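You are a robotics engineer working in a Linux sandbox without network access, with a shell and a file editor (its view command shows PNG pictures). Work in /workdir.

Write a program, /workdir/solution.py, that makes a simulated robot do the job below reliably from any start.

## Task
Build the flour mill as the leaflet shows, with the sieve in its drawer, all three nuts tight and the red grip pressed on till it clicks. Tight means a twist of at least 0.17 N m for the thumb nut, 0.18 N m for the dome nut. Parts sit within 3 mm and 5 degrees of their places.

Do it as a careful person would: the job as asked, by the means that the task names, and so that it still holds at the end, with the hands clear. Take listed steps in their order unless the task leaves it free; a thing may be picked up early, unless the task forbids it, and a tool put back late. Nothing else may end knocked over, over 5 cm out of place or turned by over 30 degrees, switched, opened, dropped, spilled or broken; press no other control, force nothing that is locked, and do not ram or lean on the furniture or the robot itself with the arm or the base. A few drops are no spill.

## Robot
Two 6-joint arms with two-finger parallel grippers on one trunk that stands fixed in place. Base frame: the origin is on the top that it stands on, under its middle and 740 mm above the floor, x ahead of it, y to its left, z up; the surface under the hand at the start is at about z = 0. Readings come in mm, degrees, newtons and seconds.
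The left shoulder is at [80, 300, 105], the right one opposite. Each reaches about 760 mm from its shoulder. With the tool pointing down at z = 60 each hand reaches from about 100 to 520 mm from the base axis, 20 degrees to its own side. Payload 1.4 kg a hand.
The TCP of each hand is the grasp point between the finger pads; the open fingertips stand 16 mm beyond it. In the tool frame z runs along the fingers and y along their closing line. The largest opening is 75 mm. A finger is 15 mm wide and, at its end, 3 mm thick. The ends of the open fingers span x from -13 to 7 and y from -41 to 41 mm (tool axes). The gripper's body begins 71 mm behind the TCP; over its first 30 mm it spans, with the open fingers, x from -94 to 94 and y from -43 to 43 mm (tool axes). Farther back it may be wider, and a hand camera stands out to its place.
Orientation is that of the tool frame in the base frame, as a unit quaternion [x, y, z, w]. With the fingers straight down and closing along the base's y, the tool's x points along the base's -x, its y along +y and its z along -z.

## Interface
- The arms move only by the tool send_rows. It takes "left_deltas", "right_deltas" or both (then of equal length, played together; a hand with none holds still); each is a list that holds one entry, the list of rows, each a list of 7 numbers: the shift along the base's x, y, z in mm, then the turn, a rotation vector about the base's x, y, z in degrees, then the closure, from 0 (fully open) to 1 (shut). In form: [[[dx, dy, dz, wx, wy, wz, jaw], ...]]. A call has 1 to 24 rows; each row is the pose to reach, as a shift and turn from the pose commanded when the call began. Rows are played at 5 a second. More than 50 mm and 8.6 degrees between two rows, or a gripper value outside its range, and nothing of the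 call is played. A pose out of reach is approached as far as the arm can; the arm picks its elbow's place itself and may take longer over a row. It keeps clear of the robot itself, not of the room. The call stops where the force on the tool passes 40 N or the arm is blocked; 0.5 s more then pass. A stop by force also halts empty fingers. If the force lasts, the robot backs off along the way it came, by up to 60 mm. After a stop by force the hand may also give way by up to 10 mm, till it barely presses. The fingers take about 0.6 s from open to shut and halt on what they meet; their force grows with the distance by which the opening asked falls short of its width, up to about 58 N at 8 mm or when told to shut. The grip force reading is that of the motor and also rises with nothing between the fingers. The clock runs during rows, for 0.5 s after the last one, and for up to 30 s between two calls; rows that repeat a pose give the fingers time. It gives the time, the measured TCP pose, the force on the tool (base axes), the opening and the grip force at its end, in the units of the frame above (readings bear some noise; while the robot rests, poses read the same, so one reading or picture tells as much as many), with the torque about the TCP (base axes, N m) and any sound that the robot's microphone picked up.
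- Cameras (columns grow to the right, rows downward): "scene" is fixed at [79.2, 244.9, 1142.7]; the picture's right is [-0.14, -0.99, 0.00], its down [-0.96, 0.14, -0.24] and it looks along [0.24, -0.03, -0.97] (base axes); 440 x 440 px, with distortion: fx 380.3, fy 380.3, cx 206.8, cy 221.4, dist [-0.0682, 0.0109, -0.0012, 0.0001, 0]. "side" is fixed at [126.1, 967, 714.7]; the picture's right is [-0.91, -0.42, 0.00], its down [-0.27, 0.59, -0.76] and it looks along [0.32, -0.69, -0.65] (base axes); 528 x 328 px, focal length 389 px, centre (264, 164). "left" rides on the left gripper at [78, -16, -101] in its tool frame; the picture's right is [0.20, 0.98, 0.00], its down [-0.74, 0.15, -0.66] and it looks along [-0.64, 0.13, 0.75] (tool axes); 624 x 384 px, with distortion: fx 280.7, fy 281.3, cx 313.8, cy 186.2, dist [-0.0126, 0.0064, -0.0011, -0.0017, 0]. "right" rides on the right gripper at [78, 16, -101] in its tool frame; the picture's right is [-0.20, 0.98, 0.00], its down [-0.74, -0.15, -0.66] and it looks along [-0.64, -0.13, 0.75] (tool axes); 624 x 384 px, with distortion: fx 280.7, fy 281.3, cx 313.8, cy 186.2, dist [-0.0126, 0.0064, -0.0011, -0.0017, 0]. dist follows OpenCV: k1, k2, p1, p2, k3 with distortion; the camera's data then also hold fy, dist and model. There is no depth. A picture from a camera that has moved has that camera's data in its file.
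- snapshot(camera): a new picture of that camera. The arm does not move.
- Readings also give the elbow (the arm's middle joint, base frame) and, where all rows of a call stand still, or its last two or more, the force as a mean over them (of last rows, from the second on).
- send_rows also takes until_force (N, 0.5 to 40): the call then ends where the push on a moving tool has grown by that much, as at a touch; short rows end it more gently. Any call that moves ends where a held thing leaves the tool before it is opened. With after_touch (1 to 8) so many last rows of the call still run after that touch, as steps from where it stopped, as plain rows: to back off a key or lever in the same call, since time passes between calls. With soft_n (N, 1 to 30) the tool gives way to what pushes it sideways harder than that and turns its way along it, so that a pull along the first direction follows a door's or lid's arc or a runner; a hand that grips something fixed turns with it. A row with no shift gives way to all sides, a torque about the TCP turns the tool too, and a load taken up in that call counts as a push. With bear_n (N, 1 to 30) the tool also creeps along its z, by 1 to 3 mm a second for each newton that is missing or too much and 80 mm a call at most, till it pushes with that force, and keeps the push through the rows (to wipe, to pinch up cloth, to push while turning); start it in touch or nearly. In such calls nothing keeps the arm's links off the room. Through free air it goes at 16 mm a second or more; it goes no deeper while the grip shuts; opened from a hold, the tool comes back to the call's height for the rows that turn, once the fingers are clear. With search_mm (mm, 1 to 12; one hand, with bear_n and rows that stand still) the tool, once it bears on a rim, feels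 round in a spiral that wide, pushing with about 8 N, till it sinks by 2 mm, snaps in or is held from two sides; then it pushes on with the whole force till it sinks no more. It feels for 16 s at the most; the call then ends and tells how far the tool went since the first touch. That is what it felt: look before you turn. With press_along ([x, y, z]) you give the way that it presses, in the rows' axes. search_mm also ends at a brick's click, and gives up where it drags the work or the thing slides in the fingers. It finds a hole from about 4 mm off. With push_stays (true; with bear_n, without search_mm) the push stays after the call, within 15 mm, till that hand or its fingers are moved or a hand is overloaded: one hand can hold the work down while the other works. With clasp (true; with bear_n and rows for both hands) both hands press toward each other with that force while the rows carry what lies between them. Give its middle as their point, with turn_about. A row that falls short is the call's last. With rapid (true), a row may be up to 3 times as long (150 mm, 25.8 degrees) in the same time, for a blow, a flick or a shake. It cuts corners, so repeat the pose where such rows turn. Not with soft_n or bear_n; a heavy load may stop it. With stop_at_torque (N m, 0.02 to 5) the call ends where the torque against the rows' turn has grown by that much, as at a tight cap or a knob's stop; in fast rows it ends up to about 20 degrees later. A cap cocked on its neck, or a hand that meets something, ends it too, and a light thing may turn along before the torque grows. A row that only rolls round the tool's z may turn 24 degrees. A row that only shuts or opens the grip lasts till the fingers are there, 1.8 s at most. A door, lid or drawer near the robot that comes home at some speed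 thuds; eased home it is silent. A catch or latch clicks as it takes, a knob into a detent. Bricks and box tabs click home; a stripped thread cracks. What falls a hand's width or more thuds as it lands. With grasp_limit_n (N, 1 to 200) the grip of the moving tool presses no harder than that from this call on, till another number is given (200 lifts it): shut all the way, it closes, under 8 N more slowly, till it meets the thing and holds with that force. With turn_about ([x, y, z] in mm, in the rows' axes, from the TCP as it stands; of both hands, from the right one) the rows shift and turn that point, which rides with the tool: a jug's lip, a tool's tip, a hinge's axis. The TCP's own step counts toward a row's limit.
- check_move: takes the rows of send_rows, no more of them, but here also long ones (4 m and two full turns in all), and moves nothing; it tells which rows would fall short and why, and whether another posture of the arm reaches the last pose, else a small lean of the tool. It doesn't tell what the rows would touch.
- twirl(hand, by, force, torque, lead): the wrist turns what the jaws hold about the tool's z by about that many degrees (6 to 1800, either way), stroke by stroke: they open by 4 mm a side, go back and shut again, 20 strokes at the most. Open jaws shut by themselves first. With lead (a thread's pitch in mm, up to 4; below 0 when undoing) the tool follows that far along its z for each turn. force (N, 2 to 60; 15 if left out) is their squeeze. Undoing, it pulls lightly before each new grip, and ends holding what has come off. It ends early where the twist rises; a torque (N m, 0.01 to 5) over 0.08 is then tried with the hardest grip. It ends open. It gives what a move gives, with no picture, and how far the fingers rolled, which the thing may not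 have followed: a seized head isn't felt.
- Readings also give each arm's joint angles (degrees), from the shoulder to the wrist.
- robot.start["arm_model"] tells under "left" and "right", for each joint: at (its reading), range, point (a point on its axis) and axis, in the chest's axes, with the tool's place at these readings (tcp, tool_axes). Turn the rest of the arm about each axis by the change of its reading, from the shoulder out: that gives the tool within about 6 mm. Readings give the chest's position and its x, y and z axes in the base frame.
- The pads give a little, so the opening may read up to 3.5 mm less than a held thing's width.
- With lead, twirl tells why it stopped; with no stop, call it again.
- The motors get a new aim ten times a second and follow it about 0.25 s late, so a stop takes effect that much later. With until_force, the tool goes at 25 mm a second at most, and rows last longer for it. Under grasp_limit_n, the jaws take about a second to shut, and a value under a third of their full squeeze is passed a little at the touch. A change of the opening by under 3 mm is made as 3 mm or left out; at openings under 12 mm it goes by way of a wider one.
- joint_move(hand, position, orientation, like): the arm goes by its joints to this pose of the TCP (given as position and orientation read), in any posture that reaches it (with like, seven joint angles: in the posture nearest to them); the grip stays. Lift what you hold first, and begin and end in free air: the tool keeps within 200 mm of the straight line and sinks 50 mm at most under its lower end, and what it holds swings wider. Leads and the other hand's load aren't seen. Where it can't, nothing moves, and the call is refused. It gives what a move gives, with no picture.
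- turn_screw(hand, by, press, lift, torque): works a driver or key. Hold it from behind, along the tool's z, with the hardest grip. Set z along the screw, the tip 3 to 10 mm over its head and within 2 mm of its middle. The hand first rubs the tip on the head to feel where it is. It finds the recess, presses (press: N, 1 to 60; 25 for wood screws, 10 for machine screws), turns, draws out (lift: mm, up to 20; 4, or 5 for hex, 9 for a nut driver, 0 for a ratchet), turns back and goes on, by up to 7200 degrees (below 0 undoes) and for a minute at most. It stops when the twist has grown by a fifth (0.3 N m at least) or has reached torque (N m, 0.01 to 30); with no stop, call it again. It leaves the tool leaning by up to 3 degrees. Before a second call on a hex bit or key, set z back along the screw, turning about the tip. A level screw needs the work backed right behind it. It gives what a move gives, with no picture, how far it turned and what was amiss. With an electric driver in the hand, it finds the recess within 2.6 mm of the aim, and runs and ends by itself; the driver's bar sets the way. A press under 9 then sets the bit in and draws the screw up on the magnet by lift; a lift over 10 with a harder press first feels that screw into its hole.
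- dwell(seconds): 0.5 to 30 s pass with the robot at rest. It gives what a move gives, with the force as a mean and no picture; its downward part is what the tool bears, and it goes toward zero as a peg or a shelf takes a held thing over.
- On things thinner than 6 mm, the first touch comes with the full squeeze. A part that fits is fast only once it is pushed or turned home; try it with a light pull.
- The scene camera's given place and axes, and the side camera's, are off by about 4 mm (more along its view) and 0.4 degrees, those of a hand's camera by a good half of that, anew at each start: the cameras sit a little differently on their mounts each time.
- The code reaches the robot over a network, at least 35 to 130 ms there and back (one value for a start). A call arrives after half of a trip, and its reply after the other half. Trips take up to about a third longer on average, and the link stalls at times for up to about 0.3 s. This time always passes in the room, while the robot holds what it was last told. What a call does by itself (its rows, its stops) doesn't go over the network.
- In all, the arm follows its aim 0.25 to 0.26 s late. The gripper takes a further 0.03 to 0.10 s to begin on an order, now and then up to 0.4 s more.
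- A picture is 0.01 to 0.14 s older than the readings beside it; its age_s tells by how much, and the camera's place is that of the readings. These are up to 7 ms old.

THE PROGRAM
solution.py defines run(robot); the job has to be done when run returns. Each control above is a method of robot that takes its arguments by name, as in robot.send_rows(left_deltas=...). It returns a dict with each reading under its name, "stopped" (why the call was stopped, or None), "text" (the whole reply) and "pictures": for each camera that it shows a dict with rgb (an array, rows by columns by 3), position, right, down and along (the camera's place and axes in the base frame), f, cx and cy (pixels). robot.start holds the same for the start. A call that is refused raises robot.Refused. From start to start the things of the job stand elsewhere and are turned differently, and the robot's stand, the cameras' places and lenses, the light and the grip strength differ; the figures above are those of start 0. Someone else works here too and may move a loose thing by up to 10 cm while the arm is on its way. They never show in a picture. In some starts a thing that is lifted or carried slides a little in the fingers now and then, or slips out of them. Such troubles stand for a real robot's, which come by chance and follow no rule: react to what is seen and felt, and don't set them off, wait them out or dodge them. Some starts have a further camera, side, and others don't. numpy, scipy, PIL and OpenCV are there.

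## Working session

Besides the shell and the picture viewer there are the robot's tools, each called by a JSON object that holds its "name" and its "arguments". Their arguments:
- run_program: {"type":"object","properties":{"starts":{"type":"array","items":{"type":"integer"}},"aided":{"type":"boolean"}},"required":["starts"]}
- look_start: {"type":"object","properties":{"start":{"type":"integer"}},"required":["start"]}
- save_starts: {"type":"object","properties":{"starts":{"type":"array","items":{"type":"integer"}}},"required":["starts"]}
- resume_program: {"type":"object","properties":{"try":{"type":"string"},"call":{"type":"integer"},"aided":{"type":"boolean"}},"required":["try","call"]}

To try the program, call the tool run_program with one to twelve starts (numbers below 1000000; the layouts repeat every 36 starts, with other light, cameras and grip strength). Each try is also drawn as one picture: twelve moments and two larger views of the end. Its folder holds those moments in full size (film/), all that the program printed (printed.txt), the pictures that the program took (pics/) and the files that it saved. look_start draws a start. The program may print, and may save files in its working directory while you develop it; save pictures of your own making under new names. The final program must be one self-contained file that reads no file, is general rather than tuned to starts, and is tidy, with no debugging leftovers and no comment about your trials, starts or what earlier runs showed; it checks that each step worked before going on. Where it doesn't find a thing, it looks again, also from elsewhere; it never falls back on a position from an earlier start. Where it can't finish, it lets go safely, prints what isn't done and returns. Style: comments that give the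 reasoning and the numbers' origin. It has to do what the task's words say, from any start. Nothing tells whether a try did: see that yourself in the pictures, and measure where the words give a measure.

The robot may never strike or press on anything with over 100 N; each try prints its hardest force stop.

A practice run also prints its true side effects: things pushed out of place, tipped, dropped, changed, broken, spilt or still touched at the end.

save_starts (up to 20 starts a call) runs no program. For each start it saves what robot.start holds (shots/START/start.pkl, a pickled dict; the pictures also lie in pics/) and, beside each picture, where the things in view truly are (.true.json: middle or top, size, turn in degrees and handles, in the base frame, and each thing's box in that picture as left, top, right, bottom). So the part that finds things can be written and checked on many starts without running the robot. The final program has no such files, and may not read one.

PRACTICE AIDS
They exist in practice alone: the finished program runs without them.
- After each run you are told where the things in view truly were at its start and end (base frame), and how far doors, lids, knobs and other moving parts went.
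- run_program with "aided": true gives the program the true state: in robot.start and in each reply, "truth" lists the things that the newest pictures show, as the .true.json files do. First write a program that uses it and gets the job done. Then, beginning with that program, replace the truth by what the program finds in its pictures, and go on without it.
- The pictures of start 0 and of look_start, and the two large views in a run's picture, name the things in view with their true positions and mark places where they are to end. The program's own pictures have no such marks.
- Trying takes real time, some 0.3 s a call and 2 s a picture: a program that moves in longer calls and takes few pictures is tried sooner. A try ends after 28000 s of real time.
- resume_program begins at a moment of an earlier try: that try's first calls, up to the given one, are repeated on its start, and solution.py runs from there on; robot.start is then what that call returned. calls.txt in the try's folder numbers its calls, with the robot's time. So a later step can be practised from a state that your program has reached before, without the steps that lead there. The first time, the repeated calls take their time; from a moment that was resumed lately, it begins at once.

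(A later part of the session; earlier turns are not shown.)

```bash
cd /workdir; wc -l src/*.py; ls runs | tail -20
```

```text
    15 src/p00_head.py
   256 src/p10_geom.py
   117 src/p20_models.py
   177 src/p30_frames.py
   258 src/p40_vision.py
   217 src/p50_arm.py
   152 src/p55_clear.py
   167 src/p60_world.py
   276 src/p62_find.py
    88 src/p64_survey.py
   209 src/p70_handle.py
   150 src/p75_fetch.py
   224 src/p80_fit.py
   111 src/p82_drawer.py
   133 src/p85_screw.py
   128 src/p87_crank.py
   178 src/p90_site.py
    75 src/p95_run.py
  2931 total
044_start37
044_start38
044_start4
044_start42
044_start7
045_start32
046_start1
046_start10
046_start11
046_start2
046_start3
046_start5
046_start6
046_start8
047_start1
047_start2
047_start3
047_start5
047_start6
047_start8
```

```bash
cd /workdir; cat src/p00_head.py src/p10_geom.py src/p20_models.py src/p30_frames.py
```

```text
"""Builds the flour mill of the leaflet."""

import collections
import contextlib
import functools
import itertools
import math

import cv2
import numpy as np
from scipy.linalg import block_diag
from scipy.ndimage import binary_fill_holes
from scipy.spatial import ConvexHull
from scipy.spatial.distance import cdist
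from scipy.spatial.transform import Rotation
# ----------------------------------------------------------------------------
# Frames. A pose is a 4 x 4 matrix; lengths are in mm, angles in degrees.
# ----------------------------------------------------------------------------

UP = np.array([0.0, 0.0, 1.0])
norm = np.linalg.norm


def unit(v):
    return v / np.maximum(norm(v, axis=-1, keepdims=True), 1e-12)


def wrap(angle, period=360.0):
    return (angle + period / 2) % period - period / 2


def bearing(v):
    return math.degrees(math.atan2(v[1], v[0]))


def heading(angle):
    return np.array([math.cos(math.radians(angle)), math.sin(math.radians(angle)), 0.0])


def rx(angle):
    c, s = math.cos(math.radians(angle)), math.sin(math.radians(angle))
    return np.array([[1, 0, 0], [0, c, -s], [0, s, c]])


def ry(angle):
    c, s = math.cos(math.radians(angle)), math.sin(math.radians(angle))
    return np.array([[c, 0, s], [0, 1, 0], [-s, 0, c]])


def rz(angle):
    c, s = math.cos(math.radians(angle)), math.sin(math.radians(angle))
    return np.array([[c, -s, 0], [s, c, 0], [0, 0, 1]])


def turn_matrix(vector):
    return cv2.Rodrigues(np.radians(np.asarray(vector, float)))[0]


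def turn_vector(matrix):
    return Rotation.from_matrix(matrix).as_rotvec(degrees=True)


def pose(place=(0, 0, 0), axes=None):
    T = np.eye(4)
    T[:3, 3] = place
    if axes is not None:
        T[:3, :3] = axes
    return T


def upright(x, y, z=0.0, yaw=0.0):
    return pose((x, y, z), rz(yaw))


def inverse(T):
    return pose(-T[:3, :3].T @ T[:3, 3], T[:3, :3].T)


def carry(T, points):
    return np.asarray(points, float) @ T[:3, :3].T + T[:3, 3]


def shifted(T, shift):
    return pose(T[:3, 3] + shift, T[:3, :3])


def turned(T, vector, about):
    """The pose turned about a point, both given in the outer frame."""
    Q = turn_matrix(vector)
    return pose(about + Q @ (T[:3, 3] - about), Q @ T[:3, :3])


def nudged(T, six):
    """The pose shifted and turned along its own axes."""
    return T @ pose(six[:3], turn_matrix(six[3:6]))


def difference(T, T0):
    """The inverse of nudged: the six numbers that take T0 to T."""
    D = inverse(T0) @ T
    return np.r_[D[:3, 3], turn_vector(D[:3, :3])]


def adjoint(T):
    """Takes a small nudge of the pose T to the same motion as seen at the outer frame's origin."""
    A = np.kron(np.eye(2), T[:3, :3])
    A[:3, 3:] = np.cross(T[:3, 3], T[:3, :3].T).T * math.radians(1)
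    return A


def yaw_of(T):
    return bearing(T[:3, 0])


def lean_of(T):
    return math.degrees(math.acos(min(1.0, T[2, 2])))


# ----------------------------------------------------------------------------
# Solids. Each can list points on its edges and say where rays meet it.
# ----------------------------------------------------------------------------


class Hull:
    """A convex solid round the given corners."""

    def __init__(self, corners, colour, drawn=True):
        self.corners = np.array(corners, float)
        self.colour, self.drawn = colour, drawn
        planes = ConvexHull(self.corners).equations
        self.planes = planes[np.unique(planes.round(4), axis=0, return_index=True)[1]]
        on = np.abs(self.corners @ self.planes[:, :3].T + self.planes[:, 3]) < 0.01
        pairs = itertools.combinations(range(len(self.corners)), 2)
        self.lines = [(i, j) for i, j in pairs if (on[i] & on[j]).sum() > 1]
        self.middle = (self.corners.min(0) + self.corners.max(0)) / 2
        self.reach = norm(self.corners - self.middle, axis=1).max()

    def edges(self, eye, gap):
        points, tangents = [], []
        for i, j in self.lines:
            line = self.corners[j] - self.corners[i]
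            n = max(1, round(norm(line) / gap))
            points.append(self.corners[i] + np.outer((np.arange(n) + 0.5) / n, line))
            tangents.append(np.tile(unit(line), (n, 1)))
        return np.vstack(points), np.vstack(tangents)

    def hit(self, eye, rays):
        slope = rays @ self.planes[:, :3].T
        slope[np.abs(slope) < 1e-9] = 1e-9
        t = -(self.planes[:, :3] @ eye + self.planes[:, 3]) / slope
        enter = np.where(slope < 0, t, -np.inf).max(1)
        leave = np.where(slope > 0, t, np.inf).min(1)
        return np.where((enter < leave) & (enter > 0), enter, np.inf)

    def distance(self, points):
        """Signed distance; beyond a corner it errs to the safe side."""
        return (points @ self.planes[:, :3].T + self.planes[:, 3]).max(1)


def box(x0, x1, y0, y1, z0, z1, colour, drawn=True):
    return Hull(list(itertools.product((x0, x1), (y0, y1), (z0, z1))), colour, drawn)


class Round:
    """A turned solid: a line of (radius, height) points spun about an upright axis."""

    def __init__(self, profile, colour, at=(0, 0), rims=None, drawn=True):
        self.profile = np.array(profile, float)
        self.colour, self.drawn = colour, drawn
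        self.at = np.array([*at, 0.0])
        self.rims = [i for i, (r, _) in enumerate(profile) if r > 0] if rims is None else rims
        r, z = self.profile.T
        self.middle = self.at + UP * (z.min() + z.max()) / 2
        self.reach = math.hypot(r.max(), np.ptp(z) / 2)

    def edges(self, eye, gap):
        eye = eye - self.at
        points, tangents = [], []
        for r, z in self.profile[self.rims]:
            n = max(12, round(2 * math.pi * r / gap))
            a = np.arange(n) * 2 * math.pi / n
            points.append(np.c_[r * np.cos(a), r * np.sin(a), np.full(n, z)])
            tangents.append(np.c_[-np.sin(a), np.cos(a), np.zeros(n)])
        before = None
        for i, ((r0, z0), (r1, z1)) in enumerate(zip(self.profile, self.profile[1:])):
            if z1 <= z0:  # only rising pieces are outer walls with an outline
                before = None
                continue
            cosine = (r0 + (r1 - r0) * (eye[2] - z0) / (z1 - z0)) / max(math.hypot(*eye[:2]), 1e-6)
            angle = math.degrees(math.acos(min(1.0, max(-1.0, cosine))))
            for side in (-1, 1):
                if abs(cosine) < 1 and z1 - z0 >= 1:
                    n = max(2 if r0 == r1 else 1, round((z1 - z0) / gap))
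                    out = heading(bearing(eye) + side * angle)
                    line = out * (r1 - r0) + UP * (z1 - z0)
                    points.append(out * r0 + UP * z0 + np.outer((np.arange(n) + 0.5) / n, line))
                    tangents.append(np.tile(unit(line), (n, 1)))
                # Where the wall bends inward, the outline runs on along the bend.
                n = 0 if before is None or i in self.rims else round(math.radians(angle - before) * r0 / gap)
                for k in range(n):
                    out = heading(bearing(eye) + side * (before + (angle - before) * (k + 0.5) / n))
                    points.append([out * r0 + UP * z0])
                    tangents.append([(-out[1], out[0], 0)])
            before = angle
        if not points:
            return np.zeros((0, 3)), np.zeros((0, 3))
        return np.vstack(points) + self.at, np.vstack(tangents)

    def hit(self, eye, rays):
        e = eye - self.at
        first = np.full(len(rays), np.inf)
        dx, dy, dz = rays.T
        with np.errstate(all="ignore"):
            for (r0, z0), (r1, z1) in zip(self.profile, self.profile[1:]):
                if z0 == z1:
                    t = (z0 - e[2]) / dz
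                    r = np.hypot(e[0] + t * dx, e[1] + t * dy)
                    first = np.where((t > 0) & (t < first) & ((r - r0) * (r - r1) <= 0), t, first)
                    continue
                k = (r1 - r0) / (z1 - z0)
                r = r0 + k * (e[2] - z0)
                a = dx * dx + dy * dy - (k * dz) ** 2
                b = e[0] * dx + e[1] * dy - r * k * dz
                root = np.sqrt(b * b - a * (e[0] ** 2 + e[1] ** 2 - r * r))
                for t in ((-b - root) / a, (-b + root) / a):
                    z = e[2] + t * dz
                    first = np.where((t > 0) & (t < first) & ((z - z0) * (z - z1) <= 0), t, first)
        return first

    def distance(self, points):
        r, z = np.hypot(*(points - self.at)[:, :2].T), points[:, 2]
        a, b = self.profile, np.roll(self.profile, -1, axis=0)
        p = np.c_[r, z][:, None]
        t = np.clip(((p - a) * (b - a)).sum(2) / np.maximum(((b - a) ** 2).sum(1), 1e-9), 0, 1)
        gap = norm(p - a - t[..., None] * (b - a), axis=2).min(1)
        with np.errstate(all="ignore"):
            cross = a[:, 0] + (z[:, None] - a[:, 1]) * (b[:, 0] - a[:, 0]) / (b[:, 1] - a[:, 1])
        spans = (a[:, 1] > z[:, None]) != (b[:, 1] > z[:, None])
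        return np.where((spans & (cross > r[:, None])).sum(1) % 2, -gap, gap)


class Wire:
    """Edges to look for that belong to no solid of their own."""

    drawn, reach, middle = True, 0.0, np.zeros(3)

    def __init__(self, corners, lines):
        self.corners, self.lines = np.array(corners, float), lines

    edges = Hull.edges


def tube(outer, inner, z0, z1, colour, at=(0, 0), drawn=True):
    profile = [(inner, z0), (outer, z0), (outer, z1), (inner, z1), (inner, z0)]
    return Round(profile, colour, at, [1, 2, 3, 4] if inner else [1, 2], drawn)


def cast(bodies, eye, rays):
    """For rays from the eye: how far the first solid is, its body's number and its colour."""
    depth = np.full(len(rays), np.inf)
    owner = np.full(len(rays), -1)
    colour = np.full(len(rays), "", object)
    listed = [(number, solid, T) for number, (solids, T) in enumerate(bodies) for solid in solids if solid.reach]
    to = np.array([T[:3, :3] @ solid.middle + T[:3, 3] for _, solid, T in listed]).reshape(-1, 3) - eye
    passes = np.square(to @ rays.T) > (np.square(to).sum(1) - [solid.reach ** 2 for _, solid, _ in listed])[:, None]
    for k in np.flatnonzero(passes.any(1)):
        (number, solid, T), near = listed[k], np.flatnonzero(passes[k])
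        t = solid.hit((eye - T[:3, 3]) @ T[:3, :3], rays[near] @ T[:3, :3])
        near, t = near[t < depth[near]], t[t < depth[near]]
        depth[near], owner[near], colour[near] = t, number, solid.colour
    return depth, owner, colour
# ----------------------------------------------------------------------------
# The kit and the hand. All sizes were measured by fitting these solids to
# close pictures of the parts. A part's origin is the middle of its foot.
# ----------------------------------------------------------------------------

ROD_X, ROD_TOP = 56.0, 170.0  # the case's two rods stand on its x axis; the drawer opens to -y
FLOOR, DECK, BEARING_TOP = 10.5, 74.0, 81.8  # heights of the case's floor, top plate and bearing
SHAFT_LENGTH, COLLAR = 135.0, 18.0  # the shaft's collar begins this far above its foot
CRANK_PIN_X, CRANK_PIN_TOP = 85.0, 24.0  # from the crank's hub
RACK_FLOOR, RACKED = 5.0, (("shaft", 56.0), ("pillar", -56.0), ("pillar", 0.0))  # along the rack's y
LEAFLET = [(x, y, z) for x, z in ((0, 0), (148.5, 257)) for y in (-210, 210)]  # A3, leaning back by 30 degrees


def pin(radius, z0, z1, x=0.0):
    return Round([(0, z0), (radius, z0), (radius, z1 - 1), (radius - 1, z1), (0, z1)], "steel", (x, 0), [3])


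def circle(radius, z, x=0.0):
    return Round([(radius, z), (radius + 0.01, z)], "", (x, 0), [0])


def tray(x, y, wall, z0, z1, colour):
    return [box(-x, wall - x, -y, y, z0, z1, colour, False), box(x - wall, x, -y, y, z0, z1, colour, False),
            box(-x, x, -y, wall - y, z0, z1, colour, False), box(-x, x, y - wall, y, z0, z1, colour, False)]


def rectangle(x0, x1, y0, y1, z, trim=0.0):
    """The four sides of a level rectangle, each shortened at both ends."""
    corners = [(x0 + trim, y0, z), (x1 - trim, y0, z), (x0 + trim, y1, z), (x1 - trim, y1, z),
               (x0, y0 + trim, z), (x0, y1 - trim, z), (x1, y0 + trim, z), (x1, y1 - trim, z)]
    return Wire(corners, [(0, 1), (2, 3), (4, 5), (6, 7)])


SHAPES = {
    "leaflet": [Hull(LEAFLET + [(150, -210, 0), (150, 210, 0)], "paper", False),
                Wire(LEAFLET, [(0, 1), (2, 3), (0, 2), (1, 3)])],
    "case": [
        box(-75, 75, -75, 75, 0, FLOOR, "black"), box(-68, 68, -68, 68, 62, DECK, "brown"),
        box(-62, -51.5, -62, 62, FLOOR, 62, "brown"), box(51.5, 62, -62, 62, FLOOR, 62, "brown"),
        box(-52, 52, 52, 62, FLOOR, 62, "brown", False), tube(34.7, 30.2, DECK, 81.3, "green"),
        Round([(10, DECK), (10, BEARING_TOP), (5.2, BEARING_TOP), (5.2, DECK)], "brass", rims=[1, 2]),
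        pin(3, DECK, ROD_TOP, ROD_X), pin(3, DECK, ROD_TOP, -ROD_X)],
    # The drawer's origin is the point that ends over the middle of the case.
    "drawer": [
        box(-60, 60, -72, -62, 0, 47.7, "brown"), box(-50, -44.7, -62, 50, 0, 46, "wood", False),
        box(44.7, 50, -62, 50, 0, 46, "wood", False), box(-50, 50, 45, 50, 0, 46, "wood", False),
        box(-50, 50, -62, 50, 0, 4, "wood", False), box(-8, 8, -90, -83, 16, 32, "brass", False),
        Wire([(-50, -62, 46), (-50, 50, 46), (50, 50, 46), (50, -62, 46), (-50, -62, 0), (-50, 50, 0),
              (50, 50, 0), (50, -62, 0), (-44.7, -62, 46), (-44.7, 45, 46), (44.7, 45, 46), (44.7, -62, 46)],
             [(0, 1), (1, 2), (2, 3), (4, 5), (5, 6), (6, 7), (1, 5), (2, 6), (8, 9), (9, 10), (10, 11)])],
    "sieve": [
        *tray(43.5, 52.5, 2, 0, 18.5, "steel"), box(-42, 42, -51, 51, 0, 2, "mesh", False),
        rectangle(-42.6, 42.6, -51.8, 51.8, 18.7, 4), rectangle(-43.5, 43.5, -52.5, 52.5, 0, 4),
        rectangle(-41.3, 41.3, -50.3, 50.3, 2.2, 4)],
    "rack": [box(-26, 26, -82, 82, 0, 21, "wood")],
    "shaft": [Round([(0, 0), (5, 0), (5, COLLAR), (9, COLLAR), (9, 22), (5.9, 22), (5.9, 103), (4, 103),
                     (4, 134), (3, SHAFT_LENGTH), (0, SHAFT_LENGTH)], "steel", rims=[4, 6, 9])],
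    "cone": [Round([(6, 0), (17.9, 0), (17.9, 10.5), (10.9, 26), (6, 26), (6, 0)], "cream", rims=[1, 3, 4])],
    "ring": [Round([(20.3, 0), (29.8, 0), (29.8, 28), (23.9, 28), (20.3, 0)], "grey", rims=[0, 1, 2, 3])],
    "hopper": [Round([(30.3, 0), (33, 0), (33, 11.5), (43.8, 34), (43.8, 46), (40.5, 46), (40.5, 35), (23, 9),
                      (23, 6), (30.3, 6), (30.3, 0)], "green", rims=[1, 4, 5])],
    "pillar": [tube(8.7, 3.2, 0, 72, "black")],
    "bridge": [box(-68, 68, -15, 15, 0, 10, "green"), circle(8.5, 10.01), circle(3.4, 10.01, ROD_X),
               circle(3.4, 10.01, -ROD_X)],
    "thumb nut": [tube(12.1, 3.2, 0, 12, "brass")],
    "bush": [Round([(5.9, 0), (8.3, 0), (8.3, 9), (14, 9), (14, 18), (5.9, 18), (5.9, 0)], "white",
                   rims=[1, 3, 4, 5])],
    "spacer": [tube(12.9, 4.1, 0, 9, "copper")],
    "crank": [tube(12, 4.0, 0, 10, "black"), box(10, 96, -7, 7, 0, 8, "black"),
              pin(4, 8, CRANK_PIN_TOP, CRANK_PIN_X)],
    "dome nut": [Round([(0, 0), (12.9, 0), (12.9, 14.3), (12.5, 16.8), (9.5, 20.3), (5, 22.5), (0, 23)], "mirror",
                       rims=[1, 3])],
    "grip": [Round([(0, 0), (11.3, 0), (10.6, 9), (15.8, 24.5), (15.8, 30), (10, 37), (0, 37)], "red",
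                   rims=[1, 5])],
}
SHAPES["full rack"] = SHAPES["rack"] + [Round(s.profile + (0, RACK_FLOOR), s.colour, (0, y), s.rims)
                                        for kind, y in RACKED for s in SHAPES[kind]]
ROUND = {kind for kind, solids in SHAPES.items() if len(solids) == 1 and isinstance(solids[0], Round)}

FINGER_TIP, FINGER_FRONT = 15.0, 6.3  # z of the tip and x of the edge that faces the camera (tool frame)
FULL_OPENING = 75.0


def finger_corners(side, opening):
    """A finger is a thin blade near its tip and a wedge from there up to its rail."""
    blade = [(6.3, 0, 15), (-7, 0, 14), (6.3, 2.8, 15), (-7, 2.8, 14), (6.3, 0, -12), (-28, 0, -12),
             (6.3, 7.5, -12), (-28, 7.5, -12)]
    wedge = blade[4:] + [(6.3, 0, -62), (6.3, 25, -52), (6.3, 25, -62), (-60, 0, -50), (-94, 0, -62),
                         (-94, 14, -62)]
    return [(np.array(c) + (0, opening / 2, 0)) * (1, side, 1) for c in (blade, wedge)]


@functools.lru_cache(maxsize=None)
def hand_solids(opening):
    """The hand as its own camera sees it. The fingers' sharp edges tell how that camera is mounted."""
    outline = np.array([(6.2, -0.3, 14.7), (6.3, 1.9, -30), (-6.8, -0.15, 13.2), (-43.5, 1.3, -30),
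                        (6.2, 2.75, 14.7), (6.3, 7.45, -11.9), (6.3, 20.85, -44)]) + (0, opening / 2, 0)
    solids = [box(-94, 10, -45, 45, -100, -62, "hand", False)]
    for side in (-1, 1):
        solids += [Hull(c, "hand", False) for c in finger_corners(side, opening)]
        solids.append(Wire(outline * (1, side, 1), [(0, 1), (2, 3), (0, 2), (0, 4), (4, 5), (5, 6)]))
    return solids


def skin(solids, gap):
    """Points on the solids' edges and rims, about `gap` apart, for clearance checks."""
    points = []
    for solid in solids:
        if isinstance(solid, Hull):
            points += [solid.corners, solid.edges(None, gap)[0]]
        elif isinstance(solid, Round):
            for (r0, z0), (r1, z1) in zip(solid.profile, solid.profile[1:]):
                for t in np.arange(0, 1, gap / max(gap, abs(z1 - z0))):
                    r = r0 + t * (r1 - r0)
                    a = np.linspace(0, 2 * math.pi, int(2 * math.pi * r / gap) + 4, endpoint=False)
                    points.append(solid.at + np.c_[r * np.cos(a), r * np.sin(a), 0 * a + z0 + t * (z1 - z0)])
    return np.vstack(points)
# ----------------------------------------------------------------------------
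# What is where. The arms' readings are off by degrees, so the arms' errors,
# the cameras' mounts and the things' poses are all estimated together, as a
# tree of frames with one covariance (an extended Kalman filter).
# ----------------------------------------------------------------------------


class Belief:
    def __init__(self):
        self.cov = np.zeros((0, 0))
        self.frames = []

    def add(self, frame, spread):
        n = len(self.cov)
        self.cov = block_diag(self.cov, np.diag(np.square(spread, dtype=float)))
        self.frames.append(frame)
        return slice(n, len(self.cov))

    def link(self, frame, other):
        """How all the errors move `frame` against `other`, in the frame's own axes."""
        return adjoint(inverse(frame.pose)) @ (frame.motion() - other.motion())

    def learn(self, link, weight, pull):
        """Take in a measurement of link @ errors, given as its information matrix and vector."""
        shared = self.cov @ link.T
        gain = shared @ np.linalg.inv(np.eye(len(link)) + weight @ link @ shared)
        self.cov -= gain @ weight @ shared.T
        self.cov = (self.cov + self.cov.T) / 2
        step = gain @ pull
        for frame in self.frames:
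            frame.correct(step[frame.rows])


class Frame:
    """A pose that is fixed to its parent frame (None: the table) and known only roughly."""

    def __init__(self, belief, parent, local, spread):
        self.belief, self.parent, self.local = belief, parent, local
        self.rows = belief.add(self, spread)

    @property
    def pose(self):
        return self.parent.pose @ self.local if self.parent else self.local

    @property
    def place(self):
        return self.pose[:3, 3]

    def rides_on(self, frame):
        return self.parent is not None and (self.parent is frame or self.parent.rides_on(frame))

    def motion(self):
        """How all the errors move this frame (6 rows, as from `adjoint`)."""
        motion = self.parent.motion() if self.parent else np.zeros((6, len(self.belief.cov)))
        motion[:, self.rows] = self.own_motion()
        return motion

    def own_motion(self):
        return adjoint(self.pose)

    def correct(self, step):
        if step.any():
            self.local = nudged(self.local, step)

    def loosen(self, spread):
        self.belief.cov[self.rows, self.rows] += np.diag(np.square(spread, dtype=float))

    def put(self, parent, local, spread):
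        """Forget what was known and start again from this pose."""
        self.parent, self.local = parent, local
        self.belief.cov[self.rows, :] = self.belief.cov[:, self.rows] = 0
        self.loosen(spread)

    def hand_to(self, parent):
        """From now on ride with another frame; what is known about the pose is kept."""
        T, cov = self.pose, self.belief.cov
        link = adjoint(inverse(T)) @ (self.motion() - (parent.motion() if parent else 0))
        shared = link @ cov
        cov[self.rows, :], cov[:, self.rows] = shared, shared.T
        cov[self.rows, self.rows] = shared @ link.T
        self.parent, self.local = parent, inverse(parent.pose) @ T if parent else T


class Thing(Frame):
    def __init__(self, belief, kind):
        super().__init__(belief, None, np.eye(4), np.zeros(6))
        self.kind, self.solids = kind, SHAPES.get(kind, [])
        self.known, self.missed = False, []  # the places where it was looked for in vain
        self.turns = 0.0  # how far it has been screwed on

    def misses(self, place):
        return sum(norm(place - missed) < 12 for missed in self.missed)


# The arm's geometry, reduced from robot.start["arm_model"]: a yaw joint, three pitch joints, a wrist
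# yaw and a roll. Joint angles here are zero with the upper arm upright.
ARM_BASE = {"left": np.array([60.0, 300.0, 105.0]), "right": np.array([60.0, -300.0, 105.0])}
SHOULDER, UPPER_ARM = np.array([20.0, 0.0, 0.0]), 264.0
FOREARM, WRIST, TCP = np.array([245.0, 0.0, 60.0]), 74.0, np.array([44.0, 0.0, 166.3])
JOINT_LOW = np.array([-148.0, -88, 2, -88, -88, -118])
JOINT_HIGH = np.array([148.0, 118, 175, 88, 88, 118])
FINGERS_DOWN = np.diag([-1.0, 1.0, -1.0])


def linkage(q):
    """The tool's pose, a point on each joint's axis and those axes, all from the arm's base."""
    turret = rz(q[0])
    shoulder = turret @ SHOULDER
    elbow = shoulder + turret @ ry(q[1])[:, 2] * UPPER_ARM
    pitch = elbow + turret @ ry(q[1] + q[2] - 90) @ FOREARM
    link = turret @ ry(q[1] + q[2] + q[3] - 180)
    wrist = pitch - link[:, 2] * WRIST
    rolled = link @ rx(q[4])
    axes = rolled @ rz(q[5]) @ FINGERS_DOWN
    points = np.array([np.zeros(3), shoulder, elbow, pitch, wrist, wrist])
    across = turret[:, 1]
    return pose(wrist + axes @ TCP, axes), points, np.array([UP, across, across, across, link[:, 0], rolled[:, 2]])


def solve_joints(T):
    """The joint angles for a tool pose given from the arm's base, or None if it is too far."""
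    wrist = T[:3, 3] - T[:3, :3] @ TCP
    turret = rz(bearing(wrist))
    M = turret.T @ T[:3, :3] @ FINGERS_DOWN
    slope = math.degrees(math.atan2(M[0, 2], M[2, 2]))
    x, _, z = turret.T @ wrist + ry(slope)[:, 2] * WRIST - SHOULDER
    fore = math.hypot(FOREARM[0], FOREARM[2])
    cosine = (x * x + z * z - UPPER_ARM ** 2 - fore ** 2) / (2 * UPPER_ARM * fore)
    if abs(cosine) > 1:
        return None
    bend = math.acos(cosine)
    q1 = math.degrees(math.atan2(x, z) - math.atan2(fore * math.sin(bend), UPPER_ARM + fore * cosine))
    q2 = math.degrees(bend + math.atan2(FOREARM[2], FOREARM[0]))
    return np.array([bearing(wrist), q1, q2, wrap(slope + 180 - q1 - q2),
                     -math.degrees(math.asin(min(1.0, max(-1.0, M[1, 2])))), bearing(M[1, 1::-1])])


def joint_room(q):
    return -99.0 if q is None else min((q - JOINT_LOW).min(), (JOINT_HIGH - q).min())


def gravity_torques(q):
    """N m on each joint from rough link masses; the joints sag in proportion."""
    T, points, axes = linkage(q)
    middles = np.vstack([(points[1:4] + points[2:5]) / 2, points[4], carry(T, (-39, 0, -96))])
    weights = np.array([1.47, 0.98, 0.47, 0.4, 0.75]) * 9.81e-3
    levers = middles[None] - points[:, None]
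    beyond = np.arange(5)[None] + 1 >= np.arange(6)[:, None]
    moments = ((levers[..., 0] * axes[:, None, 1] - levers[..., 1] * axes[:, None, 0]) * weights * beyond)
    return moments.sum(1)


class Joints(Frame):
    """The tool as the joints carry it: each joint truly stands off its reading by an offset and a sag."""

    def __init__(self, belief, base):
        # Offsets of some 1.5 degrees, and sags in degrees per N m, as pictures of the kit from many
        # postures give them.
        self.errors = np.r_[np.zeros(6), 0, 0.05, 0.05, 0.4, 0.7, 0]
        self.read, self.torques = np.zeros(6), np.zeros(6)
        super().__init__(belief, base, np.eye(4), [1.8] * 6 + [0, 0.04, 0.05, 0.3, 0.4, 0])

    def truly(self, read):
        return read + self.errors[:6] + self.errors[6:] * gravity_torques(read)

    def set(self, read):
        self.read, self.torques = read, gravity_torques(read)
        self.local, self.points, self.axes = linkage(self.truly(read))

    def own_motion(self):
        turns = adjoint(self.parent.pose) @ np.c_[np.cross(self.points, self.axes) * math.radians(1), self.axes].T
        return np.c_[turns, turns * self.torques]

    def correct(self, step):
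        if step.any():
            self.errors = self.errors + step
            self.set(self.read)
```

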